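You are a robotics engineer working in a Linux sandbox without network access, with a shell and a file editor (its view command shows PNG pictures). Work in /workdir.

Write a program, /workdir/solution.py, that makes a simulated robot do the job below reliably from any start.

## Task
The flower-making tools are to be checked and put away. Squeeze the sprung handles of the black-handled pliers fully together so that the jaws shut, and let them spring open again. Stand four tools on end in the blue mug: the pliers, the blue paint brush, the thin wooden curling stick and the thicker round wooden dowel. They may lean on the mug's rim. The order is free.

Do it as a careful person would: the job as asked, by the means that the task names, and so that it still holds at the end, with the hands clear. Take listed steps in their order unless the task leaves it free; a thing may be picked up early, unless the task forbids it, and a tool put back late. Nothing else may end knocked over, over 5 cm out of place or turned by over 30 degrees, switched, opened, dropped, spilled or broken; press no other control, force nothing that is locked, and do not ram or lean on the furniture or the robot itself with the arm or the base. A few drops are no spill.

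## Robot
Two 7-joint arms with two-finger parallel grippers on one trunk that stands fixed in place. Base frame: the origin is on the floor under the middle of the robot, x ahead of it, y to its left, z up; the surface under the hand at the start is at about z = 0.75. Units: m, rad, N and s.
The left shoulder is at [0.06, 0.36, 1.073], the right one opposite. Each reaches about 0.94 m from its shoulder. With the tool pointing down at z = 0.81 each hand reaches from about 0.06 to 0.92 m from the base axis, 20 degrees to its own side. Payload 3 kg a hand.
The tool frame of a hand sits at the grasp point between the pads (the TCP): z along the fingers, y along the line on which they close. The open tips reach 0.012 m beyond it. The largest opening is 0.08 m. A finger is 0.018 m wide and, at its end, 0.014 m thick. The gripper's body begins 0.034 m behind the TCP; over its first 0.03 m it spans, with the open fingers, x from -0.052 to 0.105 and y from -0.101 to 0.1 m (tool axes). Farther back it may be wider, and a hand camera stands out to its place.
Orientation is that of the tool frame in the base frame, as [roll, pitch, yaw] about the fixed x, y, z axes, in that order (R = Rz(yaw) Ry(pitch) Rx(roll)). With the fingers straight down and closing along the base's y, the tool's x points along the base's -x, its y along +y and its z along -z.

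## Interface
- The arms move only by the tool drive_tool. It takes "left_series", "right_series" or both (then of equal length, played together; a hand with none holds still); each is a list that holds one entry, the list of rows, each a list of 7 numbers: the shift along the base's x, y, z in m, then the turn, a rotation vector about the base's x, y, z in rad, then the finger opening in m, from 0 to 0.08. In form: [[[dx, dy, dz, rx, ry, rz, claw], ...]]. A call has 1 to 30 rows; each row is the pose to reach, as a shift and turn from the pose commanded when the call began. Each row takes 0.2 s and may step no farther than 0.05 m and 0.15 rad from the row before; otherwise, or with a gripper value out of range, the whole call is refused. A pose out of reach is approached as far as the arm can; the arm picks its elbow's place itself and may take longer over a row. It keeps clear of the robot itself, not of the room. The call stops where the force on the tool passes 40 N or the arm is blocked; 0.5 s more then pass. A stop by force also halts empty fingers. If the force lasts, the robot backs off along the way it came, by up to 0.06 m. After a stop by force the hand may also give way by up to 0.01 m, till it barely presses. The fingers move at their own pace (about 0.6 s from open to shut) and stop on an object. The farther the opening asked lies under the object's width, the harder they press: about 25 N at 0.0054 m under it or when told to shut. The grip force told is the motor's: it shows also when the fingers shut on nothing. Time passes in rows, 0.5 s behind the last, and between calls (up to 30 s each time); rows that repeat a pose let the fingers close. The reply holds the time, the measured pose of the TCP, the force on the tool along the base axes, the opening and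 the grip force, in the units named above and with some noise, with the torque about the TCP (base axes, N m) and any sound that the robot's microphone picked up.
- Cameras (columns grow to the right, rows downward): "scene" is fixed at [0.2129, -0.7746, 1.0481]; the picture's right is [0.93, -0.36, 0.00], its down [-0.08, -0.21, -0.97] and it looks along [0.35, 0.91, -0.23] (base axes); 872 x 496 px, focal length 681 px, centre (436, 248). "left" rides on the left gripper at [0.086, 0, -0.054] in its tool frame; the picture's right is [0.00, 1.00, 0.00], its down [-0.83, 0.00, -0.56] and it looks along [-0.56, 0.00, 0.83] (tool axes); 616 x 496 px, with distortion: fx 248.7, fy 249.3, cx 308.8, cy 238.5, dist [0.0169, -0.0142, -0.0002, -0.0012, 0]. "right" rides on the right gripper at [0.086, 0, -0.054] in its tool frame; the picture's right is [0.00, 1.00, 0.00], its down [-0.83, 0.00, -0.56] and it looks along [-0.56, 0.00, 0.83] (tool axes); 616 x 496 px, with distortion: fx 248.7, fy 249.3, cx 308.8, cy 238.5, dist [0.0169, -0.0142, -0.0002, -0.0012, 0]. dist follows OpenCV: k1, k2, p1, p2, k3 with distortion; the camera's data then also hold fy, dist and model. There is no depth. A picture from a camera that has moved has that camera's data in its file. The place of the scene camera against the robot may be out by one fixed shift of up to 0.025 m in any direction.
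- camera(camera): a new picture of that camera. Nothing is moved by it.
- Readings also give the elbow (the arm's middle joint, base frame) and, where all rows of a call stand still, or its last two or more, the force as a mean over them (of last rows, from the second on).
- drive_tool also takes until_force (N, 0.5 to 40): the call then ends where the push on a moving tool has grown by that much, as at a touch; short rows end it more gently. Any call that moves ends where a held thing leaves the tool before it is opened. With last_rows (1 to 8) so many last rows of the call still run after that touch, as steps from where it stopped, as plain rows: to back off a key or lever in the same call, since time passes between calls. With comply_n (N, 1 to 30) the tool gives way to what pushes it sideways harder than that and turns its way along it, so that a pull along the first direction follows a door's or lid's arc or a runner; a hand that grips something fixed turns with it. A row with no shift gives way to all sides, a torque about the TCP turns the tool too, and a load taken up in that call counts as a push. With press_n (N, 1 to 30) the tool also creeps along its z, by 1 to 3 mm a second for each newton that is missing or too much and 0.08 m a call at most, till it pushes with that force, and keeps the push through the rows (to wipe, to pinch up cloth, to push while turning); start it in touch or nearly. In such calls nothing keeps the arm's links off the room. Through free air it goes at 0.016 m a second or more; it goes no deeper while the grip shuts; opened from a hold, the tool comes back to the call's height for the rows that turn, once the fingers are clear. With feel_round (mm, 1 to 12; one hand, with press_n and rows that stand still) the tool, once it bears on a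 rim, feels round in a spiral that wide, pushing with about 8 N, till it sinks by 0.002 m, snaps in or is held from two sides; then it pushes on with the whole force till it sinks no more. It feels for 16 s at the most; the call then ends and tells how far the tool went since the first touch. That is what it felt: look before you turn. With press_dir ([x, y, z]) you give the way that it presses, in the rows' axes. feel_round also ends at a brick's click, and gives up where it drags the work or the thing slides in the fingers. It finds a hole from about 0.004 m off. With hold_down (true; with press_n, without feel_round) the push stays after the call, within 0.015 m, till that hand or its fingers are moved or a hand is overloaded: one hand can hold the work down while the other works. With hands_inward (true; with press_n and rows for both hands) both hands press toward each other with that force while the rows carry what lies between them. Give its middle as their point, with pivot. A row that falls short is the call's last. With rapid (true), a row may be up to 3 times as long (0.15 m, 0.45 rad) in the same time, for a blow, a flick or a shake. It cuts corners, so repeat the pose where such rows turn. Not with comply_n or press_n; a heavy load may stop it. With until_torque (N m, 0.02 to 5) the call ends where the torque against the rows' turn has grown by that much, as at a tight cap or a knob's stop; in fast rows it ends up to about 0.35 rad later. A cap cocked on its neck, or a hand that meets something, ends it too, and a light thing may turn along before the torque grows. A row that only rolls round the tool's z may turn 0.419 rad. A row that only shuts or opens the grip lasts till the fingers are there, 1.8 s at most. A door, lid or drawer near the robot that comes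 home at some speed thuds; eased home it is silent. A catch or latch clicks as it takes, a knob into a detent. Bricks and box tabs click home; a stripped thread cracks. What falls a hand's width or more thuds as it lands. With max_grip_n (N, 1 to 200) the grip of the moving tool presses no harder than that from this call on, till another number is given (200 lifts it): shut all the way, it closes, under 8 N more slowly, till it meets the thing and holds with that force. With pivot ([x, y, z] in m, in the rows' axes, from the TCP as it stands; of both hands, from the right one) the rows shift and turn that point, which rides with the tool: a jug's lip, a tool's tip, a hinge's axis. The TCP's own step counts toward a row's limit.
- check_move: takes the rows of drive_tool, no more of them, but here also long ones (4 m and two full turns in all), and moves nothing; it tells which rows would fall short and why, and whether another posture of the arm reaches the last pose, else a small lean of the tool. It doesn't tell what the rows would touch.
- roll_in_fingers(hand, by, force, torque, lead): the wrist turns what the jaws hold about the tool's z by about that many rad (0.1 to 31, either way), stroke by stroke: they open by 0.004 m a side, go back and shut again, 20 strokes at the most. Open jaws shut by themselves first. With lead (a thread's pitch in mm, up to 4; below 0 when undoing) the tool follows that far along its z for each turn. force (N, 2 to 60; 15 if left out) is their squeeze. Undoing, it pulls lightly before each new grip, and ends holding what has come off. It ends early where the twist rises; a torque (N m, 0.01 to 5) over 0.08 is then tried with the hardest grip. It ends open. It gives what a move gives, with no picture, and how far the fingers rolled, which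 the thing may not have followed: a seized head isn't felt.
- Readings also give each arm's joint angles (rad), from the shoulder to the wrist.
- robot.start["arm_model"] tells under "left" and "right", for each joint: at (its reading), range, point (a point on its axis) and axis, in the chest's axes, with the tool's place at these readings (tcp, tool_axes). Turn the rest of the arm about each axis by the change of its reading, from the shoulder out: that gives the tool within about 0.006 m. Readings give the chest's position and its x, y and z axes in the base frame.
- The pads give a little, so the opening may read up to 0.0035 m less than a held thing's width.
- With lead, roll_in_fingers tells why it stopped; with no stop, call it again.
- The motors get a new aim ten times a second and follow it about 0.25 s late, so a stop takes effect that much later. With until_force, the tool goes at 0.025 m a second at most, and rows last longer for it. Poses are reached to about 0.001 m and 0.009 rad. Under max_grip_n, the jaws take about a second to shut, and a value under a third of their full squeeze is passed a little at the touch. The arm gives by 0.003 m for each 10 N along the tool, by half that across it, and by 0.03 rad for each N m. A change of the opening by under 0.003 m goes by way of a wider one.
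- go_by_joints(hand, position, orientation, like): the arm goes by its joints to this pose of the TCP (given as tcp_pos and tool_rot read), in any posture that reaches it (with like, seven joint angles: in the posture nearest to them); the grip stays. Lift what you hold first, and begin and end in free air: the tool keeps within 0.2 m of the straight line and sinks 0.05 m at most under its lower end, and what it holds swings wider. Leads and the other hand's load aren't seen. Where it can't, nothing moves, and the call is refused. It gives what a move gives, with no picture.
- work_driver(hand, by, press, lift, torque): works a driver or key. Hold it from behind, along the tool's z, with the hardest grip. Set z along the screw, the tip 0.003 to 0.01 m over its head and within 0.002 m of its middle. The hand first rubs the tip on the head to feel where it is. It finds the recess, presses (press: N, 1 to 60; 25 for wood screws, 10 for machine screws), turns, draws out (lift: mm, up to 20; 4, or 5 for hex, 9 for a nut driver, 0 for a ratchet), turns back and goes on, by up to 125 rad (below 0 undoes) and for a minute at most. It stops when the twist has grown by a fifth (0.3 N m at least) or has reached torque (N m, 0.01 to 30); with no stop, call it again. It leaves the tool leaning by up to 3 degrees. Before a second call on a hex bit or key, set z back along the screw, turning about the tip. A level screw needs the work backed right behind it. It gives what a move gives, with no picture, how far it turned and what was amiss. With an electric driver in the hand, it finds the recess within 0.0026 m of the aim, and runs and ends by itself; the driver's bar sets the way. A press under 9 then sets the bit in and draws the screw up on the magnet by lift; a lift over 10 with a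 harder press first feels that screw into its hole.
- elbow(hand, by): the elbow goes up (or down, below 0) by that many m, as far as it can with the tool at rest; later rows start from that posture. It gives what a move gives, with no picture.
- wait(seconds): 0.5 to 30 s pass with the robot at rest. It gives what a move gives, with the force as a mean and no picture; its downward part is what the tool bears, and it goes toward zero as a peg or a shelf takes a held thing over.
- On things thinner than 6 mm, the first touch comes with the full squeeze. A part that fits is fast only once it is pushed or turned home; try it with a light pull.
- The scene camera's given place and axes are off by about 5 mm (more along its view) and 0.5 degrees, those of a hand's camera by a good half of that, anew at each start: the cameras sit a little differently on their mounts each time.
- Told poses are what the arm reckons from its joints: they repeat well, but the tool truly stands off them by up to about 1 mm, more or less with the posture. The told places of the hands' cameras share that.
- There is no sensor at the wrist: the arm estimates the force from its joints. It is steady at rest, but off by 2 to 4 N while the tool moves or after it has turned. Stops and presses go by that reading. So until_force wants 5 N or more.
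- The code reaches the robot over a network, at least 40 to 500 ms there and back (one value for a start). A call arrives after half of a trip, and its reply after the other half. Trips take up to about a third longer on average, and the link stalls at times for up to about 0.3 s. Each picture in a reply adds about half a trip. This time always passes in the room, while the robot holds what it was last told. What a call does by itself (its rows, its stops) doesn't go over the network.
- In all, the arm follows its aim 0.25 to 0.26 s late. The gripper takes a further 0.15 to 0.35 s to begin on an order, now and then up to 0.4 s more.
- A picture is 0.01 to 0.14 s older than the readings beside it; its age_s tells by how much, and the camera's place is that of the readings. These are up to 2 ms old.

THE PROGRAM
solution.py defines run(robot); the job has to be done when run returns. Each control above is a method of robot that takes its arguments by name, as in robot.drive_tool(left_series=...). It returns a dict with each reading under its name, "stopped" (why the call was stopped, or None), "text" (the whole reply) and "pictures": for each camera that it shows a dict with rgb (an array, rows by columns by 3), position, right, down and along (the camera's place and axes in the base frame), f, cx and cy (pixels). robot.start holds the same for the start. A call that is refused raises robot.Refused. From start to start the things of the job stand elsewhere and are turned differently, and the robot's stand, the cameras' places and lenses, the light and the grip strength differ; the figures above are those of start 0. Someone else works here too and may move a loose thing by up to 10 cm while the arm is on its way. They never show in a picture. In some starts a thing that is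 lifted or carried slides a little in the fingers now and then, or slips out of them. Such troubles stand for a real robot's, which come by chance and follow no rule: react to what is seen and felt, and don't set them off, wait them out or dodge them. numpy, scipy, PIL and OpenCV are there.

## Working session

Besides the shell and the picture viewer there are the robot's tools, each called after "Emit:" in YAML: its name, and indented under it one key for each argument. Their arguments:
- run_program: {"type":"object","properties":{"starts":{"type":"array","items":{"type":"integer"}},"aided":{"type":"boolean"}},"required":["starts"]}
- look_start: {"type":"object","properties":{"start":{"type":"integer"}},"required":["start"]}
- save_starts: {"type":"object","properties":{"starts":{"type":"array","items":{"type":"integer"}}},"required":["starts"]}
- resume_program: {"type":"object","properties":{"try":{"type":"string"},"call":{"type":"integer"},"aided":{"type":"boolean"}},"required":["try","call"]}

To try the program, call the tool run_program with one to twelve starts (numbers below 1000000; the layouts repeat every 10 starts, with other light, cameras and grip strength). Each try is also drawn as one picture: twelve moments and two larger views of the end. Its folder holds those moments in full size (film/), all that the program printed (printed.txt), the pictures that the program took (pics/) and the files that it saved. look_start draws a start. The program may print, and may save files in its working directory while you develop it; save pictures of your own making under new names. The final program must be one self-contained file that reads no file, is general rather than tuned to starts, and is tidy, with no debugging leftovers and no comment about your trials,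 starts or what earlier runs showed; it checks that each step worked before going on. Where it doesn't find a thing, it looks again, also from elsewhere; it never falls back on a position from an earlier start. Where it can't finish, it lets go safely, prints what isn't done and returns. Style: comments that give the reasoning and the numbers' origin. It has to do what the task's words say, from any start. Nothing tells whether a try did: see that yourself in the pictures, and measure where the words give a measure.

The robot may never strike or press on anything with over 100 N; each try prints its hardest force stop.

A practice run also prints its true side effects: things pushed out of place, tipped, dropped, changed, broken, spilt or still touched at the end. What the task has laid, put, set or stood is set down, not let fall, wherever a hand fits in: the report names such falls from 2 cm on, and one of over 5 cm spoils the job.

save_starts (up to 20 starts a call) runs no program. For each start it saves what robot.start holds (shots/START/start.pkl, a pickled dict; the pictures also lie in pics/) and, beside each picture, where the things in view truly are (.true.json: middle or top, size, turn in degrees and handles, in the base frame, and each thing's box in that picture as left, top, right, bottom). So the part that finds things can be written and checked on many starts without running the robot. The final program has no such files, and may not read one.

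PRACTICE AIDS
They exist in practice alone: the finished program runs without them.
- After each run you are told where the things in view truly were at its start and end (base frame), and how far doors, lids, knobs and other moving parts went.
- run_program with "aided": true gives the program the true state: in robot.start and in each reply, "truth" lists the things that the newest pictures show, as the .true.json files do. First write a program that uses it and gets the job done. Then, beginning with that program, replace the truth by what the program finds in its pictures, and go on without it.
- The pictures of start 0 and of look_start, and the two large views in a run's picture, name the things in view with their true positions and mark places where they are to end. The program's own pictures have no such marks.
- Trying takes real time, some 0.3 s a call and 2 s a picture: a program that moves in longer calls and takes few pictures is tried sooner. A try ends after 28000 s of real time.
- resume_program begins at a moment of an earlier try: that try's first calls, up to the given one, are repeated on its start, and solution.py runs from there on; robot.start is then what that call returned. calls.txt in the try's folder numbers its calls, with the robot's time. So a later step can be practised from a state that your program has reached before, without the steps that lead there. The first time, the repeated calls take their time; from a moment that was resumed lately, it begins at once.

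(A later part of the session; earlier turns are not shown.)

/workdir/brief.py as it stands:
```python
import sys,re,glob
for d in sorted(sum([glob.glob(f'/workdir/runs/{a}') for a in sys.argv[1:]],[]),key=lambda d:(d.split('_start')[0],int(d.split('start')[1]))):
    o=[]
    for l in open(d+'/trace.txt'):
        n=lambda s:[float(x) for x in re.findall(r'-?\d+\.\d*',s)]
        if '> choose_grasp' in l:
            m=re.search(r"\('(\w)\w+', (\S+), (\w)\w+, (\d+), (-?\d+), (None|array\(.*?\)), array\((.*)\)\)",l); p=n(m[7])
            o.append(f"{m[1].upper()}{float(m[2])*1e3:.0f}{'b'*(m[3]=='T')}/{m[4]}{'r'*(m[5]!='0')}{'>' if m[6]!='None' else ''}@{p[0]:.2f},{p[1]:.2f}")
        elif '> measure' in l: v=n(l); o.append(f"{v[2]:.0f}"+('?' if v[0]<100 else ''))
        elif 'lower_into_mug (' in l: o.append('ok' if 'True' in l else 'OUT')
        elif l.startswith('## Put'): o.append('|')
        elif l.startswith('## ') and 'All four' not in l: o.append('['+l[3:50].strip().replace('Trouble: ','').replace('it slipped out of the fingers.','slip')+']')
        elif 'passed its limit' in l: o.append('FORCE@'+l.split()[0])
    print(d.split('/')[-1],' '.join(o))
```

Emit:
run_program:
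  starts: [251,31,32,35,36,39]
  aided: true

```text
start 251: the program ran to its end; ended at 365 s after 218 calls; force stops 0; side effects: none; picture: runs/023_start251/film.png
truly, at the start (base frame, m): pliers handle middle [0.639, -0.131, 0.754], turned to -0.0 degrees (shut 0.0, open 14.0); black-handled pliers middle [0.619, -0.114, 0.755], turned 73.0 degrees; spare mug top [0.442, -0.127, 0.757], turned -36.0 degrees; blue paint brush middle [0.581, 0.213, 0.754], turned -17.0 degrees; wooden curling stick middle [0.441, 0.347, 0.754], turned 69.0 degrees; long wooden dowel middle [0.598, -0.527, 0.755], turned 27.0 degrees; blue mug middle [0.457, -0.138, 0.797], turned -36.0 degrees; masking tape middle [0.75, 0.18, 0.762], turned 180.0 degrees; plywood table sign middle [0.863, 0.068, 0.835], turned 83.0 degrees; pale pink crepe paper scrap middle [0.815, 0.088, 0.753], its own corners [[0.838, 0.096, 0.75], [0.807, 0.121, 0.753], [0.793, 0.079, 0.762], [0.822, 0.056, 0.75]], 100% lying open; glue nozzle cap middle [0.93, 0.222, 0.862], turned 172.0 degrees; pale pink crepe paper scrap middle [0.781, 0.004, 0.752], its own corners [[0.801, 0.027, 0.752], [0.779, 0.048, 0.754], [0.755, -0.026, 0.75], [0.793, -0.033, 0.751]], 100% lying open; black crepe paper piece middle [0.845, 0.156, 0.751], its own corners [[0.872, 0.168, 0.755], [0.832, 0.179, 0.751], [0.819, 0.147, 0.755], [0.856, 0.132, 0.751]], 100% lying open; grey backing card middle [0.74, 0.35, 0.75], turned 174.0 degrees; black wax crayon middle [0.749, -0.076, 0.757], turned 13.0 degrees; glue nozzle cap middle [0.825, -0.267, 0.862], turned -105.0 degrees
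truly, at the end (base frame, m): pliers handle middle [0.428, -0.115, 0.826], turned to -0.0 degrees (shut 0.0, open 14.0); black-handled pliers middle [0.45, -0.126, 0.814], turned -119.0 degrees; spare mug top [0.442, -0.127, 0.757], turned -36.0 degrees; blue paint brush middle [0.432, -0.14, 0.819], turned -176.0 degrees; wooden curling stick middle [0.45, -0.118, 0.839], turned -80.0 degrees; long wooden dowel middle [0.442, -0.124, 0.839], turned -82.0 degrees; crimper crank middle [0.559, -0.765, 0.893], turned to 0.0 degrees (shut 0.0, open 360.0); blue bottle vase middle [0.73, -0.5, 0.823], turned 180.0 degrees; kraft card strip middle [0.69, -0.73, 0.75], turned -174.0 degrees; cream colour test card middle [0.75, 0.62, 0.75], turned -176.0 degrees
truly, parts that move: pliers handle turns from 0 (shut) to 14 (open) degrees: -0 at the start, -0 to 14 on the way, -0 at the end; crimper crank turns from 0 (shut) to 360 (open) degrees: 0 at the start, 0 to 0 on the way, 0 at the end; crimper rear roller turns from 0 (shut) to 360 (open) degrees: 0 at the start, 0 to 0 on the way, 0 at the end
Putting away the pliers.
Putting away the paint brush.
Putting away the wooden stick or dowel.
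Putting away the wooden stick or dowel.
The pliers shut and sprang open, and all four tools stand in the mug.

start 31: the program ran to its end; ended at 370 s after 218 calls; force stops 0; side effects: none; picture: runs/023_start31/film.png
truly, at the start (base frame, m): pliers handle middle [0.639, -0.131, 0.754], turned to -0.0 degrees (shut 0.0, open 14.0); black-handled pliers middle [0.619, -0.114, 0.755], turned 73.0 degrees; spare mug top [0.442, -0.127, 0.757], turned -36.0 degrees; blue paint brush middle [0.581, 0.213, 0.754], turned -17.0 degrees; wooden curling stick middle [0.441, 0.347, 0.754], turned 69.0 degrees; long wooden dowel middle [0.598, -0.527, 0.755], turned 27.0 degrees; blue bottle vase middle [0.73, -0.5, 0.823], turned 180.0 degrees; glue nozzle cap middle [0.825, -0.267, 0.862], turned -105.0 degrees; blue mug middle [0.457, -0.138, 0.797], turned -36.0 degrees; masking tape middle [0.75, 0.18, 0.762], turned 180.0 degrees; number 3 glue bottle middle [0.825, -0.267, 0.796], turned -105.0 degrees; pale pink crepe paper scrap middle [0.781, 0.004, 0.752], its own corners [[0.801, 0.027, 0.752], [0.779, 0.048, 0.754], [0.755, -0.026, 0.75], [0.793, -0.033, 0.751]], 100% lying open; black wax crayon middle [0.749, -0.076, 0.757], turned 13.0 degrees; pale pink crepe paper scrap middle [0.815, 0.088, 0.753], its own corners [[0.838, 0.096, 0.75], [0.807, 0.121, 0.753], [0.793, 0.079, 0.762], [0.822, 0.056, 0.75]], 100% lying open; plywood table sign middle [0.863, 0.068, 0.835], turned 83.0 degrees; grey backing card middle [0.74, 0.35, 0.75], turned 174.0 degrees
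truly, at the end (base frame, m): pliers handle middle [0.428, -0.12, 0.824], turned to -0.0 degrees (shut 0.0, open 14.0); black-handled pliers middle [0.451, -0.128, 0.813], turned -105.0 degrees; spare mug top [0.442, -0.127, 0.757], turned -36.0 degrees; blue paint brush middle [0.437, -0.146, 0.82], turned -161.0 degrees; wooden curling stick middle [0.441, -0.128, 0.838], turned 93.0 degrees; long wooden dowel middle [0.442, -0.12, 0.84], turned -80.0 degrees; crimper crank middle [0.559, -0.765, 0.893], turned to 0.0 degrees (shut 0.0, open 360.0); blue bottle vase middle [0.73, -0.5, 0.823], turned 180.0 degrees; kraft card strip middle [0.69, -0.73, 0.75], turned -174.0 degrees; cream colour test card middle [0.75, 0.62, 0.75], turned -176.0 degrees
truly, parts that move: pliers handle turns from 0 (shut) to 14 (open) degrees: -0 at the start, -0 to 14 on the way, -0 at the end; crimper crank turns from 0 (shut) to 360 (open) degrees: 0 at the start, 0 to 0 on the way, 0 at the end; crimper rear roller turns from 0 (shut) to 360 (open) degrees: 0 at the start, 0 to 0 on the way, 0 at the end
Putting away the pliers.
Putting away the paint brush.
Putting away the wooden stick or dowel.
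Putting away the wooden stick or dowel.
The pliers shut and sprang open, and all four tools stand in the mug.

start 32: the program ran to its end; ended at 625 s after 430 calls; force stops 0; side effects: none; picture: runs/023_start32/film.png
truly, at the start (base frame, m): pliers handle middle [0.517, 0.126, 0.754], turned to -0.0 degrees (shut 0.0, open 14.0); black-handled pliers middle [0.491, 0.129, 0.755], turned 106.0 degrees; spare mug top [0.688, -0.205, 0.757], turned -90.0 degrees; blue paint brush middle [0.521, 0.349, 0.754], turned -174.0 degrees; wooden curling stick middle [0.608, 0.14, 0.754], turned -51.0 degrees; long wooden dowel middle [0.52, -0.435, 0.755], turned 149.0 degrees; blue mug middle [0.688, -0.223, 0.797], turned -90.0 degrees; glue nozzle cap middle [0.825, -0.266, 0.862], turned -105.0 degrees; number 3 glue bottle middle [0.825, -0.266, 0.796], turned -105.0 degrees; lilac crepe paper swatch middle [0.804, -0.199, 0.75], its own corners [[0.838, -0.181, 0.75], [0.776, -0.18, 0.75], [0.773, -0.214, 0.75], [0.829, -0.223, 0.75]], 100% lying open; blue bottle vase middle [0.73, -0.5, 0.823], turned -180.0 degrees; pale pink crepe paper scrap middle [0.795, -0.155, 0.751], its own corners [[0.823, -0.148, 0.75], [0.788, -0.13, 0.75], [0.762, -0.163, 0.75], [0.807, -0.179, 0.75]], 100% lying open; black wax crayon middle [0.749, -0.075, 0.757], turned 13.0 degrees; grey backing card middle [0.74, 0.35, 0.75], turned 174.0 degrees; warm grey pastel stick middle [0.912, -0.258, 0.778], turned 178.0 degrees; white pastel stick middle [0.913, -0.307, 0.778], turned 179.0 degrees
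truly, at the end (base frame, m): pliers handle middle [0.674, -0.209, 0.823], turned to -0.0 degrees (shut 0.0, open 14.0); black-handled pliers middle [0.699, -0.206, 0.813], turned 87.0 degrees; spare mug top [0.688, -0.206, 0.757], turned -93.0 degrees; blue paint brush middle [0.685, -0.218, 0.818], turned -73.0 degrees; wooden curling stick middle [0.701, -0.23, 0.835], turned 95.0 degrees; long wooden dowel middle [0.679, -0.23, 0.834], turned 116.0 degrees; crimper crank middle [0.559, -0.765, 0.893], turned to 0.0 degrees (shut 0.0, open 360.0); blue bottle vase middle [0.73, -0.5, 0.823], turned -180.0 degrees; kraft card strip middle [0.69, -0.73, 0.75], turned -174.0 degrees; cream colour test card middle [0.75, 0.62, 0.75], turned -176.0 degrees
truly, parts that move: pliers handle turns from 0 (shut) to 14 (open) degrees: -0 at the start, -0 to 14 on the way, -0 at the end; crimper crank turns from 0 (shut) to 360 (open) degrees: 0 at the start, 0 to 0 on the way, 0 at the end; crimper rear roller turns from 0 (shut) to 360 (open) degrees: 0 at the start, 0 to 0 on the way, 0 at the end
Putting away the pliers.
Trouble: it slipped out of the fingers.
Putting away the pliers.
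Trouble: the hand met something above the table.
Putting away the pliers.
Trouble: the hand met something above the table.
Putting away the paint brush.
Putting away the wooden stick or dowel.
Putting away the wooden stick or dowel.
Putting away the pliers.
Trouble: the hand met something above the table.
Putting away the pliers.
Trouble: the hand met something above the table.
Putting away the pliers.
The pliers shut and sprang open, and all four tools stand in the mug.

start 35: the program ran to its end; ended at 327 s after 203 calls; force stops 0; side effects: none; picture: runs/023_start35/film.png
truly, at the start (base frame, m): pliers handle middle [0.531, 0.041, 0.754], turned to -0.0 degrees (shut 0.0, open 14.0); black-handled pliers middle [0.558, 0.042, 0.755], turned -65.0 degrees; spare mug top [0.454, -0.218, 0.757], turned 104.0 degrees; blue paint brush middle [0.609, 0.203, 0.754], turned -64.0 degrees; wooden curling stick middle [0.584, 0.507, 0.754], turned 115.0 degrees; long wooden dowel middle [0.77, -0.354, 0.755], turned 161.0 degrees; blue mug middle [0.45, -0.201, 0.797], turned 104.0 degrees; glue nozzle cap middle [0.825, -0.217, 0.862], turned -105.0 degrees; grey backing card middle [0.74, 0.4, 0.75], turned 174.0 degrees; black wax crayon middle [0.749, -0.026, 0.757], turned 13.0 degrees; masking tape middle [0.75, 0.23, 0.762], turned 180.0 degrees; number 3 glue bottle middle [0.825, -0.217, 0.796], turned -105.0 degrees; pale pink crepe paper scrap middle [0.795, -0.105, 0.751], its own corners [[0.823, -0.098, 0.75], [0.788, -0.081, 0.75], [0.762, -0.114, 0.75], [0.807, -0.129, 0.75]], 100% lying open; lilac crepe paper swatch middle [0.804, -0.15, 0.75], its own corners [[0.837, -0.131, 0.75], [0.776, -0.131, 0.75], [0.773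, -0.164, 0.75], [0.829, -0.173, 0.75]], 100% lying open; purple pastel pan middle [0.83, -0.038, 0.756], turned 180.0 degrees; blue bottle vase middle [0.73, -0.45, 0.823], turned 180.0 degrees
truly, at the end (base frame, m): pliers handle middle [0.475, -0.221, 0.829], turned to -0.0 degrees (shut 0.0, open 14.0); black-handled pliers middle [0.455, -0.233, 0.817], turned 110.0 degrees; spare mug top [0.454, -0.218, 0.757], turned 104.0 degrees; blue paint brush middle [0.454, -0.223, 0.821], turned -86.0 degrees; wooden curling stick middle [0.437, -0.243, 0.837], turned 102.0 degrees; long wooden dowel middle [0.443, -0.197, 0.833], turned 159.0 degrees; crimper crank middle [0.559, -0.715, 0.893], turned to 0.0 degrees (shut 0.0, open 360.0); kraft card strip middle [0.69, -0.68, 0.75], turned -174.0 degrees; blue bottle vase middle [0.73, -0.45, 0.823], turned 180.0 degrees
truly, parts that move: pliers handle turns from 0 (shut) to 14 (open) degrees: -0 at the start, -0 to 14 on the way, -0 at the end; crimper crank turns from 0 (shut) to 360 (open) degrees: 0 at the start, 0 to 0 on the way, 0 at the end; crimper rear roller turns from 0 (shut) to 360 (open) degrees: 0 at the start, 0 to 0 on the way, 0 at the end
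Putting away the pliers.
Putting away the paint brush.
Putting away the wooden stick or dowel.
Putting away the wooden stick or dowel.
The pliers shut and sprang open, and all four tools stand in the mug.

start 36: the program ran to its end; ended at 373 s after 197 calls; force stops 0; side effects: none; picture: runs/023_start36/film.png
truly, at the start (base frame, m): pliers handle middle [0.597, 0.229, 0.754], turned to -0.0 degrees (shut 0.0, open 14.0); black-handled pliers middle [0.602, 0.203, 0.755], turned -145.0 degrees; spare mug top [0.617, 0.076, 0.757], turned -94.0 degrees; blue paint brush middle [0.487, -0.019, 0.754], turned 42.0 degrees; wooden curling stick middle [0.415, 0.269, 0.754], turned -95.0 degrees; long wooden dowel middle [0.641, -0.359, 0.755], turned 105.0 degrees; grey backing card middle [0.74, 0.4, 0.75], turned 174.0 degrees; masking tape middle [0.75, 0.23, 0.762], turned 180.0 degrees; glue nozzle cap middle [0.825, -0.217, 0.862], turned -105.0 degrees; blue mug middle [0.616, 0.058, 0.797], turned -94.0 degrees; number 3 glue bottle middle [0.825, -0.217, 0.796], turned -105.0 degrees; black wax crayon middle [0.749, -0.026, 0.757], turned 13.0 degrees; pale pink crepe paper scrap middle [0.795, -0.105, 0.751], its own corners [[0.823, -0.098, 0.75], [0.788, -0.081, 0.75], [0.762, -0.114, 0.75], [0.807, -0.129, 0.75]], 100% lying open; lilac crepe paper swatch middle [0.804, -0.15, 0.75], its own corners [[0.837, -0.131, 0.75], [0.776, -0.131, 0.75], [0.773, -0.164, 0.75], [0.829, -0.173, 0.75]], 100% lying open; glue nozzle cap middle [0.93, 0.272, 0.862], turned 172.0 degrees; black crepe paper piece middle [0.845, 0.206, 0.751], its own corners [[0.872, 0.218, 0.755], [0.832, 0.229, 0.751], [0.819, 0.197, 0.755], [0.856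, 0.182, 0.751]], 100% lying open
truly, at the end (base frame, m): pliers handle middle [0.631, 0.059, 0.829], turned to -0.0 degrees (shut 0.0, open 14.0); black-handled pliers middle [0.608, 0.065, 0.817], turned 64.0 degrees; spare mug top [0.617, 0.076, 0.757], turned -94.0 degrees; blue paint brush middle [0.597, 0.071, 0.828], turned -91.0 degrees; wooden curling stick middle [0.624, 0.075, 0.836], turned -101.0 degrees; long wooden dowel middle [0.598, 0.082, 0.83], turned -178.0 degrees; crimper crank middle [0.559, -0.715, 0.893], turned to 0.0 degrees (shut 0.0, open 360.0); kraft card strip middle [0.69, -0.68, 0.75], turned -174.0 degrees; blue bottle vase middle [0.73, -0.45, 0.823], turned 180.0 degrees
truly, parts that move: pliers handle turns from 0 (shut) to 14 (open) degrees: -0 at the start, -0 to 14 on the way, -0 at the end; crimper crank turns from 0 (shut) to 360 (open) degrees: 0 at the start, 0 to 0 on the way, 0 at the end; crimper rear roller turns from 0 (shut) to 360 (open) degrees: 0 at the start, 0 to 0 on the way, 0 at the end
Putting away the pliers.
Putting away the paint brush.
Putting away the wooden stick or dowel.
Putting away the wooden stick or dowel.
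The pliers shut and sprang open, and all four tools stand in the mug.

start 39: the program ran to its end; ended at 352 s after 199 calls; force stops 0; side effects: none; picture: runs/023_start39/film.png
truly, at the start (base frame, m): pliers handle middle [0.52, -0.126, 0.754], turned to -0.0 degrees (shut 0.0, open 14.0); black-handled pliers middle [0.523, -0.152, 0.755], turned -149.0 degrees; spare mug top [0.676, 0.002, 0.757], turned 107.0 degrees; blue paint brush middle [0.477, 0.17, 0.754], turned -115.0 degrees; wooden curling stick middle [0.647, 0.495, 0.754], turned -22.0 degrees; long wooden dowel middle [0.864, -0.4, 0.755], turned 101.0 degrees; blue mug middle [0.671, 0.019, 0.797], turned 107.0 degrees; masking tape middle [0.8, 0.18, 0.762], turned 180.0 degrees; glue nozzle cap middle [0.875, -0.267, 0.862], turned -105.0 degrees; grey backing card middle [0.79, 0.35, 0.75], turned 174.0 degrees; blue bottle vase middle [0.78, -0.5, 0.823], turned 180.0 degrees; black wax crayon middle [0.799, -0.076, 0.757], turned 13.0 degrees; number 3 glue bottle middle [0.875, -0.267, 0.796], turned -105.0 degrees; pale pink crepe paper scrap middle [0.845, -0.155, 0.751], its own corners [[0.873, -0.148, 0.75], [0.838, -0.131, 0.75], [0.812, -0.164, 0.75], [0.857, -0.179, 0.75]], 100% lying open; lilac crepe paper swatch middle [0.854, -0.2, 0.75], its own corners [[0.887, -0.181, 0.75], [0.826, -0.181, 0.75], [0.823, -0.214, 0.75], [0.879, -0.223, 0.75]], 100% lying open
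truly, at the end (base frame, m): pliers handle middle [0.69, -0.014, 0.829], turned to -0.0 degrees (shut 0.0, open 14.0); black-handled pliers middle [0.667, -0.01, 0.817], turned 71.0 degrees; spare mug top [0.676, 0.002, 0.757], turned 107.0 degrees; blue paint brush middle [0.697, -0.006, 0.828], turned -92.0 degrees; wooden curling stick middle [0.681, -0.009, 0.829], turned -70.0 degrees; long wooden dowel middle [0.657, -0.006, 0.841], turned -90.0 degrees; crimper crank middle [0.609, -0.765, 0.893], turned to 0.0 degrees (shut 0.0, open 360.0); blue bottle vase middle [0.78, -0.5, 0.823], turned 180.0 degrees
truly, parts that move: pliers handle turns from 0 (shut) to 14 (open) degrees: -0 at the start, -0 to 14 on the way, -0 at the end; crimper crank turns from 0 (shut) to 360 (open) degrees: 0 at the start, 0 to 0 on the way, 0 at the end; crimper rear roller turns from 0 (shut) to 360 (open) degrees: 0 at the start, 0 to 0 on the way, 0 at the end
Putting away the pliers.
Putting away the paint brush.
Putting away the wooden stick or dowel.
Putting away the wooden stick or dowel.
The pliers shut and sprang open, and all four tools stand in the mug.
```

```bash
cd /workdir && ls && python3 brief.py '023*' 2>&1 | tail -60
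```

```text
brief.py
build.sh
calib.pkl
calib.py
ed.py
exp1.py
feas.py
final_020.py
inj_move.py
inj_pl.py
inj_slip.py
inj_soft.py
ins.py
mont.py
off.py
pics
plan.py
runs
shots
solution.py
src
src_012
src_019
src_020
start0
summ.py
tops.py
tr.sh
vis.py
023_start31 | R18b/0>@0.63,-0.11 R-44/30@0.58,-0.32 30 31 31 ok | L-38/20@0.58,0.21 16 16 17 ok | L-47/40@0.44,0.35 42 42 42 ok | R0/0>@0.60,-0.53 L-47/40@0.50,0.24 43 43 43 ok [The pliers shut and sprang open, and all four t]
023_start32 | L-44/30@0.50,0.13 32 [slip] | R-46/10r>@0.73,-0.36 [the hand met something above the table] | R-46/10r>@0.72,-0.36 [the hand met something above the table] | L-38/20@0.52,0.35 20 22 22 ok | R-47/20@0.52,-0.44 24 24 24 ok | R-47/30@0.61,0.14 36 35 35 ok | R-46/10r>@0.72,-0.36 [the hand met something above the table] | R-46/10r>@0.72,-0.36 [the hand met something above the table] | R-46/0r>@0.72,-0.36 L-44/30@0.55,-0.00 L-44/30@0.54,0.01 30 30 30 ok [The pliers shut and sprang open, and all four t]
023_start35 | R-44/30@0.55,0.03 34 36 37 ok | L58/0>@0.61,0.21 L-38/40@0.54,0.20 40 40 40 ok | L-47/40@0.59,0.51 44 44 45 ok | R-47/30@0.77,-0.35 31 31 31 ok [The pliers shut and sprang open, and all four t]
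023_start36 | L-44/20@0.59,0.21 19 20 20 ok | R0/0>@0.48,-0.02 L-38/40@0.50,0.24 41 41 41 ok | R-62/40@0.64,-0.36 40 40 40 ok | L-47/40@0.42,0.27 41 41 41 ok [The pliers shut and sprang open, and all four t]
023_start39 | L-44/30@0.51,-0.15 30 29 30 ok | L-38/40@0.48,0.17 39 39 39 ok | L-47/30@0.64,0.49 31 31 32 ok | R-47/0r>@0.86,-0.40 L-47/40@0.63,-0.24 40 40 40 ok [The pliers shut and sprang open, and all four t]
023_start251 | R18b/0>@0.63,-0.11 R-44/30@0.63,-0.28 30 30 30 ok | L-38/20@0.58,0.21 18 19 19 ok | R0/0>@0.60,-0.53 L-47/40@0.51,0.12 40 39 40 ok | L-47/40@0.44,0.35 41 41 41 ok [The pliers shut and sprang open, and all four t]
```

```bash
cd /workdir && cat src/f_arm.py && cat tr.sh build.sh
```

```text
# -------------------------------------------------------------------------------------- an arm

LENS = np.array([0.086, 0, -0.054])        # in the tool frame, as given
CAMERA = np.array([0.094, 0, -0.066])      # the middle of its housing
# Balls (x, y, z, radius) in the tool frame that cover the gripper's body, the block on its back,
# the camera on its stalk, and the wrist's last links.
HAND = np.array([(0, y, z, 0.031) for y in (-0.074, -0.037, 0, 0.037, 0.074)
                 for z in (-0.06, -0.085)]
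                + [(-0.04, 0, -0.06, 0.022), (*CAMERA, 0.024), (0.06, 0, -0.085, 0.015),
                   (-0.045, -0.045, -0.13, 0.03), (0, 0, -0.13, 0.05), (0, 0, -0.17, 0.05),
                   (0, 0, -0.21, 0.06), (0, 0, -0.26, 0.055)])


def stepped(waypoints, step, turn):
    """Poses along the lines through waypoints, at most `step` and `turn` apart."""
    poses = []
    for a, b in zip(waypoints, waypoints[1:]):
        count = int(max(np.linalg.norm((b - a)[:3]) / step, np.linalg.norm((b - a)[3:]) / turn)) + 1
        poses.extend(np.linspace(a, b, count + 1)[1:])
    return np.array(poses)


class Arm:
    """Moves one hand, and judges which poses it can take."""

    def __init__(self, robot, side):
        self.robot, self.side = robot, side
        self.sign = 1 if side == "left" else -1
        self.shoulder = SHOULDER * [1, self.sign, 1]
        self.rest = np.array([0.45, 0.6 * self.sign, 1.08, 0, 0, 0])      # out of the other's way
        self.posture = robot.start[side + "_joint angles"]
        self.pose, self.opening, self.gap, self.hold = np.zeros(6), 0.08, 0.08, None
        self.mount_error = np.zeros(3)
        self.read(robot.start, 0)

    def read(self, reply, yaw_meant):
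        """Take over the readings; the yaw keeps count of how far the wrist is wound."""
        frame = Rotation.from_euler("xyz", reply[self.side + "_tool_rot"])
        yaw, roll, pitch = (frame * Rotation.from_euler("y", -np.pi)).as_euler("ZXY")
        self.pose = np.r_[reply[self.side + "_tcp_pos"], yaw_meant + wrap(yaw - yaw_meant),
                          pitch, roll]
        self.gap = reply[self.side + "_finger_gap"]

    def series(self, poses):
        """Poses as the rows that drive_tool and check_move take."""
        turns = (rotation(poses) * rotation(self.pose).inv()).as_rotvec()
        rows = np.c_[poses[:, :3] - self.pose[:3], turns, np.full(len(poses), self.opening)]
        return {self.side + "_series": [rows.tolist()]}

    def go(self, *waypoints, step=0.035, feel=False):
        """Move through the waypoints. With `feel`, end at a light touch and tell if one came."""
        poses = stepped([self.pose, *waypoints], step, 0.11)  # about 3/4 of what a row may do
        options = {"until_force": 6} if feel else {}          # just over the reading's error
        for part in np.split(poses, range(24, len(poses), 24)):      # each turns by less than pi
            reply = self.robot.drive_tool(**self.series(part), **options)
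            self.read(reply, part[-1, 3])
            if self.hold and self.gap < self.hold.grip.gaps[0]:
                self.hold = None
                raise Trouble("it slipped out of the fingers")
            if reply["stopped"]:
                if feel:
                    return True
                raise Trouble(reply["stopped"])
            miss = np.abs(self.pose - part[-1])
            if miss[:3].max() > 0.012 or miss[3:].max() > 0.08:      # ten times the arm's error
                raise Trouble(f"the {self.side} hand fell short of its aim")
        return False

    def is_held_up(self, goal, step):
        """Go down by feel; tells if something is in the way.

        The force reading wanders while the arm moves, so after a touch it feels again: what is
        really there stops it once more within a row's length.
        """
        for _ in range(3):
            height = self.pose[2]
            if not self.go(goal, step=step, feel=True):
                return False
            if height - self.pose[2] < step:
                break
        return True

    def can_go(self, waypoints):
        """Ask the robot itself, which knows its joints' limits and the other arm."""
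        poses = stepped([self.pose, *waypoints], 0.5, 0.6)[:30]
        try:
            return "short" not in self.robot.check_move(**self.series(poses))["text"]
        except self.robot.Refused:
            return False

    def fingers(self, opening):
        """Open or shut with the hand at rest; the row lasts till the fingers are there."""
        self.opening = opening
        self.read(self.robot.drive_tool(**self.series(self.pose[None])), self.pose[3])

    def release(self):
        """Open no wider than it takes, as other things may be near; sprung handles need more."""
        opening = self.hold.grip.opening if self.hold else min(0.08, 1.5 * self.gap + 0.02)
        self.hold = None
        self.fingers(opening)
        if self.gap < self.opening - 0.0015:      # wedged between two things, they would lift them
            self.fingers(max(0, self.gap - 0.004))

    def picture(self):
        return self.robot.camera(camera=self.side)["pictures"][self.side]

    def look(self):
        return View(self.picture(), self.pose, self.gap, self.mount_error)

    def go_to_rest(self):
        """Rise and go back by the joints, which also undoes the elbow's drift."""
        if np.abs(self.pose - self.rest).max() < 0.03:
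            return
        if self.pose[2] < self.rest[2] - 0.02:
            with contextlib.suppress(Trouble):            # a little short of the height will do
                self.go(self.pose + UP * (self.rest[2] - self.pose[2]))
        try:
            self.read(self.robot.go_by_joints(
                hand=self.side, position=self.rest[:3].tolist(), like=list(self.posture),
                orientation=rotation(self.rest).as_euler("xyz").tolist()), 0)
        except self.robot.Refused:
            self.go(self.rest)

    def bearing(self, xy):
        """The heading from the shoulder to a place."""
        return np.arctan2(xy[..., 1] - self.shoulder[1], xy[..., 0] - self.shoulder[0])

    def easiest_yaw(self, xy):
        """The yaw at which the last joint is in the middle of its range."""
        return self.bearing(xy) - self.sign * np.pi / 4

    def wrist(self, poses):
        """The forearm's end: by the arm's model 0.207 behind the TCP and 0.088 off its axis."""
        along = rotation(poses).apply([0, 0, 1])
        flange = poses[:, :3] - 0.207 * along
        back = at_height(-heading(self.bearing(flange)), 0)
        back -= along * np.sum(back * along, 1, keepdims=True)
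        return flange + 0.088 * back / np.linalg.norm(back, axis=1, keepdims=True)

    def strain(self, poses):
        """0 at ease and 1 at a limit of the arm's model.

        The wrist stays 0.25 to 0.719 from the shoulder and winds 2.86 either way. It bends back
        by 0.57 at most, and is unsteady when straight. The upper arm spans 0.327, and the forearm
        0.393 at 12 degrees to its own axis.
        """
        wrist = self.wrist(poses)
        reach = np.linalg.norm(wrist - self.shoulder, axis=1)
        wound = np.abs(poses[:, 3] - self.easiest_yaw(wrist))
        hand = np.sum(rotation(poses).apply([0, 0, 1]) * (wrist - self.shoulder), 1) / reach
        forearm = np.minimum(1, (reach ** 2 + 0.393 ** 2 - 0.327 ** 2) / (2 * 0.393 * reach))
        bend = np.arccos(hand) - np.arccos(forearm) - 12 * DEG
        return np.max([0 * reach, (reach - 0.66) / 0.059, (0.38 - reach) / 0.13,
                       (wound - 2.1) / 0.76, (0.4 - bend) / 0.85], 0)

    def clearances(self, room, poses, opening, mug=True):
        """The least distances at each pose: rough (fingers from the map) and sure (all else)."""
        fingers = [(0, side * (opening / 2 + y), z, radius) for side in (-1, 1)
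                   for y, z, radius in ((0.007, 0.002, 0.01), (0.015, -0.02, 0.014))]
        balls = np.r_[fingers, HAND]
        centres = np.concatenate([placed(poses, balls[:, :3]), self.wrist(poses)[:, None]], 1)
        radii = np.r_[balls[:, 3], 0.08]
        rough, sure = np.split(room.from_things(centres) - radii, [len(fingers)], 1)
        if mug:         # the room that its tools may take is better avoided, but mostly empty
            sure = np.c_[sure, room.from_mug(centres) - radii,
                         np.maximum(room.from_contents(centres) - radii, 0.006)]
        return rough.min(1), sure.min(1)

    def cost(self, room, poses, opening, mug=True):
        """How awkward poses are: 0 with reach and room to spare, infinite if impossible.

        The map is too coarse to rule out a place for the fingers, which go down by feel.
        """
        strain = self.strain(poses)
        rough, sure = self.clearances(room, poses, opening, mug)
        cost = strain ** 2 + 4 * ramp(sure, 0.035, 0) ** 3 + 5 * ramp(rough, 0.02, -0.012) ** 2
        return np.where((strain < 1) & (sure > 0.003), cost, np.inf)

    def route(self, room, start, goal, hold=None):
        """Waypoints up, across and down. The lowest clear way is best: a slip then falls least."""
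        def drawn_in(pose):             # to the middle of the arm's reach, where it turns freely
            return np.r_[self.shoulder[:2] + 0.56 * heading(self.bearing(pose)), pose[2:]]

        routes = []
        for height, detour in itertools.product(TABLE + np.arange(0.07, 0.4, 0.04), (0, 1)):
            up, over = (pose + UP * max(0, height - pose[2]) for pose in (start, goal))
            across = [up, drawn_in(up), drawn_in(over), over] if detour else [up, over]
            poses = stepped([up, *across], 0.02, 0.12)
            clearance = np.min(self.clearances(room, poses, 0.08))
            if hold:
                tool = placed(poses, hold.axis())
                beside = np.min([room.from_things(tool), room.from_mug(tool),
                                 room.from_contents(tool) + 0.03])
                clearance = min(clearance, beside - 0.01, tool[..., 2].min() - TABLE - 0.015)
            # 0.035 covers the map's error; to lack 0.01 of that is worse than any height.
            faults = 50 * max(0, 0.035 - clearance) + 2 * max(0, self.strain(poses).max() - 0.85)
            routes.append((faults + height + 0.1 * detour, [*across, goal]))
        waypoints = min(routes, key=lambda route: route[0])[1]
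        return [b for a, b in zip([start, *waypoints], waypoints) if b is goal or np.any(a != b)]

    def travel(self, room, goal):
        """Go to a pose over whatever stands between."""
        self.go(*self.route(room, self.pose, goal, self.hold))

#!/bin/bash
# tr.sh RUN FROM TO : compact trace
awk -v a=$2 -v b=$3 '{ if ($1 ~ /^[0-9]+$/) n=$1; if (n>=a && n<=b) print }' /workdir/runs/$1/trace.txt | grep -v sweep | sed -E 's/array//g; s/ +/ /g; s/<(put_away|take|stand_in_mug|look|g)\b//g; s/([0-9]+\.[0-9]{2})[0-9]{6,}/\1/g; s/stopped in row ([0-9]+) \([a-z]+ hand\): /STOP \1 /; s/the force on the tool changed by as much as was asked/touch/; s/; the commanded pose is now the measured one//' | cut -c1-${4:-230}
#!/bin/bash
cd /workdir
if [ "$1" = final ]; then cat src/[a-y]_*.py > solution.py; else cat src/[a-z]_*.py > solution.py; fi
python3 -c "import ast;ast.parse(open('solution.py').read())" && wc -l solution.py
```

```bash
cd /workdir && cat src/h_job.py
```

```text
# -------------------------------------------------------------------------------------- the job

class Job:
    """The steps, each with its check, and what is known of the work so far."""

    def __init__(self, robot):
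        self.robot = robot
        self.arms = [Arm(robot, side) for side in ("left", "right")]
        self.room = None
        self.lying = []             # (tool, place) of those on the table
        self.stowed = []            # those in the mug
        self.squeezed = False
        self.contents = Contents()
        self.taken_at = None        # the pose of the last grip
        self.tried = []             # the grasps that have not brought their tool into the mug

    def missing(self):
        """The kinds of tool of which one is known neither on the table nor in the mug."""
        known = self.stowed + [tool for tool, _ in self.lying]
        return [tool for tool in dict.fromkeys(TOOLS) if known.count(tool) < TOOLS.count(tool)]

    def rest(self, but=None):
        """One hand works at a time; the other waits at its own side."""
        for arm in self.arms:
            if arm is not but:
                arm.go_to_rest()

    def sweep(self, arm, x):
        """A row of views over this arm's half of the table, 0.1 apart for the stereo."""
        self.rest(but=arm)
        arm.opening = 0.08
        shots = []
        for y in sorted(arm.sign * np.linspace(0.05, 0.65, 7), key=abs,
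                        reverse=bool(abs(arm.pose[1]) > 0.35)):
            arm.go(np.array([x, y, 1.08, 0, 8 * DEG, 0]))
            shots.append((arm.picture(), arm.pose, arm.gap))
        arm.mount_error = find_mount_error([shot[0] for shot in shots])
        return sorted((View(*shot, arm.mount_error) for shot in shots), key=lambda v: v.origin[1])

    def survey(self):
        """Find the mug, the obstacles and the lying tools; sweep from elsewhere if any is amiss."""
        rows, mug = [], None
        for x in (0.55, 0.7, 0.44):           # over the middle of the arms' reach, far and near
            rows += [self.sweep(arm, x) for arm in self.arms]
            views = sum(rows, [])
            table = TableTop(views, Grid(MAP_LOW, MAP_HIGH, CELL))
            self.lying = [(tool, place) for tool in dict.fromkeys(TOOLS)
                          for place in find_lying(table, tool, TOOLS.count(tool))]
            mug = find_mug(views, MAP_LOW, MAP_HIGH)
            if mug is not None and not self.missing():
                break
        self.rest()
        if mug is None:
            raise Trouble("no upright blue mug is to be seen")
        for tool in self.missing():
            self.contents.allow_for(tool)
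        self.room = Room(rows, table, mug, self.contents, self.lying)

    def find_again(self, view, tool, place, within):
        """A tool's place as this view shows it, or None."""
        grid = Grid(place[:2] - within - 0.11, place[:2] + within + 0.11, 0.001)
        finds = [find for find in find_lying(TableTop([view], grid), tool, TOOLS.count(tool))
                 if np.linalg.norm(find[:2] - place[:2]) < within
                 and all(np.linalg.norm(find[:2] - at[:2]) > 0.02 for other, at in self.lying
                         if other is tool)]
        if not finds:
            return None
        found = min(finds, key=lambda find: np.linalg.norm(find[:2] - place[:2]))
        ends = 2 if tool is ROD else 1
        return np.r_[found[:2], place[2] + wrap(ends * (found[2] - place[2])) / ends]

    def follow_mug(self, view):
        """Take the mug's place from a view; gives how far it has moved, or NaN if it isn't seen."""
        before = self.room.mug
        mug = find_mug([view], before[:2] - MOVED, before[:2] + MOVED)
        if mug is None:
            return np.nan
        self.room.mug = np.r_[mug[:2], before[2]]
        return np.linalg.norm(mug[:2] - before[:2])

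    def hover_over(self, tool, place):
        """Come down over a tool, anew if it or the mug has moved; gives the grasp and its place."""
        for _ in range(4):
            grasp, place = choose_grasp(self.room, self.arms, tool, place, self.lying, self.tried)
            arm = grasp.arm
            self.rest(but=arm)
            arm.opening = 0.08                            # wide open, the fingers hide no tool
            heights = np.linspace(HOVER, OVERVIEW, 4)
            clear = np.min(arm.clearances(self.room, grasp.pose(place) + heights, 0.08), 0) > 0.015
            for height in (OVERVIEW, next(iter(heights[clear]), OVERVIEW)):
                arm.travel(self.room, grasp.pose(place) + height)
                view, before = arm.look(), place
                place = self.find_again(view, tool, place, MOVED)
                if place is None:
                    self.tried.append(grasp)
                    raise Trouble("it is no longer where it was seen")
                if (np.any(np.abs(place - before) > [0.015, 0.015, 8 * DEG])
                        or height is OVERVIEW and self.follow_mug(view) > 0.02):
                    break
            else:
                return grasp, place
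        raise Trouble("it shows elsewhere at each look")

    def touch_table(self, arm, pose):
        """Go down till the fingertips feel the table, and ease off."""
        tight = np.min(arm.clearances(self.room, pose[None], arm.opening)) < 0.02
        arm.go(pose + UP * (arm.pose[2] - pose[2] if tight else 0.03), step=0.02)
        if not arm.go(pose + 0.004 * UP, step=0.004, feel=True):
            arm.go(pose - 0.012 * UP, step=0.001, feel=True)
        if arm.pose[2] > pose[2] + 0.004:                 # the pads would shut over a tool's axis
            raise Trouble("the hand met something above the table")
        arm.go(arm.pose + 0.001 * UP)

    def squeeze(self, arm, place):
        """Shut the lying pliers and let them open; gives their place afterwards."""
        arm.fingers(0)
        gap = arm.gap
        arm.fingers(0.08)
        if not 0.038 < gap < 0.0458:            # the handles span 0.045 when the jaws meet
            raise Trouble(f"the fingers closed to {gap:.3f} m on the handles")
        arm.go(arm.pose + HOVER)
        place = self.find_again(arm.look(), PLIERS, place, 0.05)      # known by the open handles
        if place is None:
            raise Trouble("the handles are not seen to have sprung open")
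        self.squeezed = True
        return place

    def take(self, tool, place):
        """Grip a lying tool, the pliers after their check; gives the grasp."""
        grasp, place = self.hover_over(tool, place)
        self.tried.append(grasp)
        arm = grasp.arm
        arm.opening = grasp.grip.opening
        if tool is PLIERS and grasp.grip == tool.grips[0] and not self.squeezed:
            self.touch_table(arm, grasp.pose(place))
            place = self.squeeze(arm, place)
        self.touch_table(arm, grasp.pose(place))
        arm.fingers(0)
        if not grasp.grip.gaps[0] < arm.gap < grasp.grip.gaps[1]:
            raise Trouble(f"the fingers closed to {arm.gap:.3f} m")
        arm.hold, self.taken_at = grasp.hold(tool), grasp.pose(place)
        if tool in self.stowed and tool not in self.missing():       # it had come out of the mug
            self.stowed.remove(tool)
        return grasp

    def lay_down(self, arm, pose):
        """With the fingertips on the table as at the grip, the tool lies there too."""
        arm.travel(self.room, pose + HOVER)
        self.touch_table(arm, pose)
        arm.release()
        arm.go(arm.pose + HOVER)

    def approach_mug(self, arm):
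        """Bring the held tool to where both it and the mug are seen; gives the yaw to go in at."""
        room, hold = self.room, arm.hold

        def reachable(yaw):
            look, *way = way_in(room, hold, yaw)
            return arm.can_go([*arm.route(room, arm.pose, look, hold), *way])

        for _ in range(4):
            yaw = next(filter(reachable, (yaw for _, yaw in mug_yaws(room, arm, hold))), None)
            if yaw is None:
                break
            arm.travel(room, way_in(room, hold, yaw)[0])
            view = arm.look()
            hold.measure(view)
            moved = self.follow_mug(view)
            if np.isnan(moved):
                raise Trouble("the mug is no longer where it was seen")
            if moved < 0.02 and reachable(yaw):
                return yaw
        raise Trouble("the hand can't bring it upright over the mug")

    def lower_into_mug(self, arm, yaw):
        """Tells if the foot got down to the mug's floor; if not, the tool is drawn out again."""
        room, hold = self.room, arm.hold
        arm.go(*way_in(room, hold, yaw)[1:4], step=0.025)
        hold.measure(arm.look())
        over, entry, floor = way_in(room, hold, yaw)[2:]
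        arm.go(entry, step=0.01)
        # A foot that lands on the rim swings aside with too little force to be felt. A third of
        # the way down that shows, and the camera still sees the foot and the far wall behind it.
        # If three quarters of that wall aren't grey, the mug is not there any more.
        if not arm.is_held_up(entry + (floor - entry) / 3, step=0.003):
            view, foot = arm.look(), hold.axis()[-1]
            hold.measure(view)
            wall = room.mug[:2] + MUG_INNER * heading(yaw + np.linspace(-1.2, 1.2, 25))
            if (np.linalg.norm(hold.axis()[-1] - foot) < 0.02
                    and np.nansum(1 - greyness(view.sample(at_height(wall, RIM - 0.006)))) < 18):
                if not arm.is_held_up(floor + 0.01 * UP, step=0.003):
                    arm.go(floor - 0.005 * UP, step=0.0015, feel=True)
                if arm.pose[2] < floor[2] + 0.01:         # twice the error of the foot's place
                    return True
        foot = placed(arm.pose, hold.axis()[-1])
        self.contents.block(foot[:2] - room.mug[:2], RIM - foot[2])
        arm.go(entry, over, step=0.015)
        return False

    def stand_in_mug(self, arm):
        """Let go only with the foot on the mug's floor, and back off along the fingers."""
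        for _ in range(4):
            if self.lower_into_mug(arm, self.approach_mug(arm)):
                arm.release()
                back = np.r_[placed(arm.pose, [0, 0, -0.045]), arm.pose[3:]]
                arm.go(back, back + 0.09 * UP, step=0.02)
                return
        raise Trouble("it did not get down to the mug's floor")

    def new_in_mug(self, nearby=None):
        """Look straight into the mug; gives the tools, missing till now, that have come to show."""
        room, options = self.room, []
        for arm, turn in itertools.product(self.arms, np.arange(-90, 91, 30) * DEG):
            pose = np.array([0, 0, 0, arm.bearing(room.mug) + turn, 12 * DEG, 0])
            pose[:3] = np.r_[room.mug[:2], RIM + Contents.EYE] - placed(pose, LENS)
            cost = arm.cost(room, pose[None], 0.08, mug=False)[0] + 0.1 * abs(pose[3] - arm.pose[3])
            options.append((cost + 0.7 * (arm is not nearby), arm, pose))
        _, arm, pose = min(options, key=lambda option: option[0])
        self.rest(but=arm)
        arm.opening = 0.08
        arm.travel(room, pose)
        view = arm.look()
        room.mug[:2] = fit_mug([view], room.mug[:2], 0.02)
        new = [tool for tool in self.contents.see(view, room.mug) if tool in self.missing()]
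        self.stowed += new
        return new

    def put_away(self, tool, place):
        """Bring a tool from the table into the mug, by way of stopovers if need be."""
        for _ in range(3):
            grasp = self.take(tool, place)
            if grasp.stopover is None:
                break
            place = grasp.stopover
            self.lay_down(grasp.arm, grasp.pose(place))
            self.rest()
        else:
            raise Trouble("no stopover brought it within reach of the mug")
        self.stand_in_mug(grasp.arm)
        self.contents.allow_for(tool)
        if tool not in self.new_in_mug(grasp.arm):
            raise Trouble("it doesn't show in the mug")
        self.tried.clear()
        self.rest()

    def let_go(self):
        """Put back what a hand still holds, and bring both hands to rest."""
        patiently = contextlib.suppress(Trouble, self.robot.Refused)
        for arm in self.arms:
            for again in (False, True, True):
                with patiently:
                    if arm.hold and again:
                        arm.go_to_rest()
                    if arm.hold:
                        self.lay_down(arm, self.taken_at)
            with patiently:
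                if arm.opening == 0:
                    arm.release()
                arm.go_to_rest()

    def do(self):
        """Work till a survey finds no more tool on the table; any trouble leads to a new one."""
        def failures(item):                   # how often a tool has been left where it lies
            return sum(away_from(*item, place[:2]) < 0.03 for place in begun)

        begun = []
        for _ in range(3 * len(TOOLS)):       # three rounds for each
            try:
                self.survey()
                if self.missing() or self.lying and self.stowed:     # one that slipped may be in
                    self.new_in_mug()
                    self.rest()
                if all(failures(item) > 4 for item in self.lying):
                    return
                self.lying.sort(key=lambda item: max(1, failures(item)))     # the stubborn go last
                while self.lying:
                    tool, place = self.lying.pop(0)
                    begun.append(place)
                    print(f"Putting away the {tool.name}.")
                    self.put_away(tool, place)
            except (Trouble, self.robot.Refused) as trouble:
                print(f"Trouble: {trouble}.")
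                self.let_go()


def run(robot):
    job = Job(robot)
    job.do()
    undone = [] if job.squeezed else ["squeezing the pliers"]
    undone += [f"standing the {tool.name} in the mug" for tool in dict.fromkeys(TOOLS)
               if job.stowed.count(tool) < TOOLS.count(tool) or tool in dict(job.lying)]
    if undone:
        print(f"Not done, or not seen to be done: {'; '.join(undone)}.")
    else:
        print("The pliers shut and sprang open, and all four tools stand in the mug.")
```

```bash
cd /workdir && ls runs | tail -12; ls runs/023_start32; cat runs/023_start32/printed.txt; grep -n "above the table" runs/023_start32/trace.txt | head; cat src/z_debug.py
```

```text
021_start140
021_start706
021_start928
022_start140
022_start706
022_start928
023_start251
023_start31
023_start32
023_start35
023_start36
023_start39
calls.txt
film
film.png
log.pkl
pics
printed.txt
solution.py
trace.txt
Putting away the pliers.
Trouble: it slipped out of the fingers.
Putting away the pliers.
Trouble: the hand met something above the table.
Putting away the pliers.
Trouble: the hand met something above the table.
Putting away the paint brush.
Putting away the wooden stick or dowel.
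Putting away the wooden stick or dowel.
Putting away the pliers.
Trouble: the hand met something above the table.
Putting away the pliers.
Trouble: the hand met something above the table.
Putting away the pliers.
The pliers shut and sprang open, and all four tools stand in the mug.
119:## Trouble: the hand met something above the table.
169:## Trouble: the hand met something above the table.
345:## Trouble: the hand met something above the table.
399:## Trouble: the hand met something above the table.


# ---- development logging
import pickle, sys, traceback, builtins
_run = run
_LOG, _TXT = [], []
def _note(*a): _TXT.append(" ".join(str(x) for x in a))
def print(*a): builtins.print(*a); _note("##", *a)
def _inject(arm, k, n): pass
class _Proxy:
    def __init__(s, robot): s._r = robot; s.start = robot.start; s.Refused = robot.Refused; s.n = 0
    def __getattr__(s, name):
        f = getattr(s._r, name)
        def call(**k):
            fr = sys._getframe(1); chain = []; arm = fr.f_locals.get("self")
            while fr and fr.f_code.co_name != "do": chain.append(fr.f_code.co_name); fr = fr.f_back
            tag = "<".join(chain[:4]); s.n += 1
            if name == "drive_tool": _inject(arm, k, s.n)
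            try: r = f(**k)
            except s.Refused as e: _note(s.n, tag, "REFUSED", e); raise
            h = arm.side
            if name == "camera":
                p = dict(r["pictures"][h]); p["png"] = cv2.imencode(".png", p.pop("rgb"))[1]
                _LOG.append(dict(n=s.n, tag=tag, hand=h, picture=p, pose=arm.pose.copy(), gap=arm.gap, err=arm.mount_error.copy(), truth=r.get("truth"),
                                 hold=arm.hold and (arm.hold.tool.name, arm.hold.grip.at, arm.hold.fit.copy())))
                _note(s.n, tag, h)
            elif name == "check_move": _note(s.n, tag, h, r["text"][:260])
            else:
                e = Rotation.from_euler("xyz", r[h + "_tool_rot"]) * Rotation.from_euler("y", -np.pi)
                _note(s.n, tag, h, f"t={r['time_s']}", r[h + "_tcp_pos"], np.round(e.as_euler("ZXY", degrees=True)[[0, 2, 1]]), "F", r[h + "_force"], "gap", r[h + "_finger_gap"], r[h + "_grip_force"],
                      "q", np.round(r[h + "_joint angles"], 1), r["stopped"] or "", r.get("heard") or "", [l for l in r["text"].split("\n") if "short" in l or "reach" in l] or "")
            return r
        return call
def _wrap(owner, name, fmt):
    f = owner[name] if isinstance(owner, dict) else getattr(owner, name)
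    def g(*a, **k):
        r = f(*a, **k); _note("   >", name, fmt(r, *a)); return r
    owner.__setitem__(name, g) if isinstance(owner, dict) else setattr(owner, name, g)
_wrap(globals(), "choose_grasp", lambda r, *a: (r[0].arm.side, r[0].grip.at, r[0].backward, round(r[0].pitch / DEG), round((r[0].roll + r[0].skew) / DEG), r[0].stopover, r[1]))
for _n in ("find_lying", "find_mug", ): _wrap(globals(), _n, lambda r, *a: r)
_wrap(Hold, "measure", lambda r, h, *a: (999., h.fit / [1, DEG, DEG, 1]))
_wrap(Contents, "see", lambda r, o, *a: ([t.name for t in r], [o.areas[t].tolist() for t in TOOLS[:3]]))
_wrap(Job, "lower_into_mug", lambda r, j, arm, yaw: (r, round(yaw / DEG), j.contents.free_spot(arm.hold.tool, yaw), "foot over floor", round(placed(arm.pose, arm.hold.axis()[-1])[2] - MUG_FLOOR, 4)))
def run(robot):
    np.set_printoptions(suppress=True, precision=4, linewidth=200)
    try: _run(_Proxy(robot))
    except Exception: print(traceback.format_exc())
    finally:
        pickle.dump(_LOG, open("log.pkl", "wb")); open("trace.txt", "w").write("\n".join(_TXT) + "\n")
```

```bash
cd /workdir && grep -c is_held_up runs/023*/trace.txt; grep is_held_up runs/023*/trace.txt | grep -i "stopped" | cut -c1-260 | head -20
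```

```text
runs/023_start251/trace.txt:8
runs/023_start31/trace.txt:8
runs/023_start32/trace.txt:8
runs/023_start35/trace.txt:8
runs/023_start36/trace.txt:8
runs/023_start39/trace.txt:8
```

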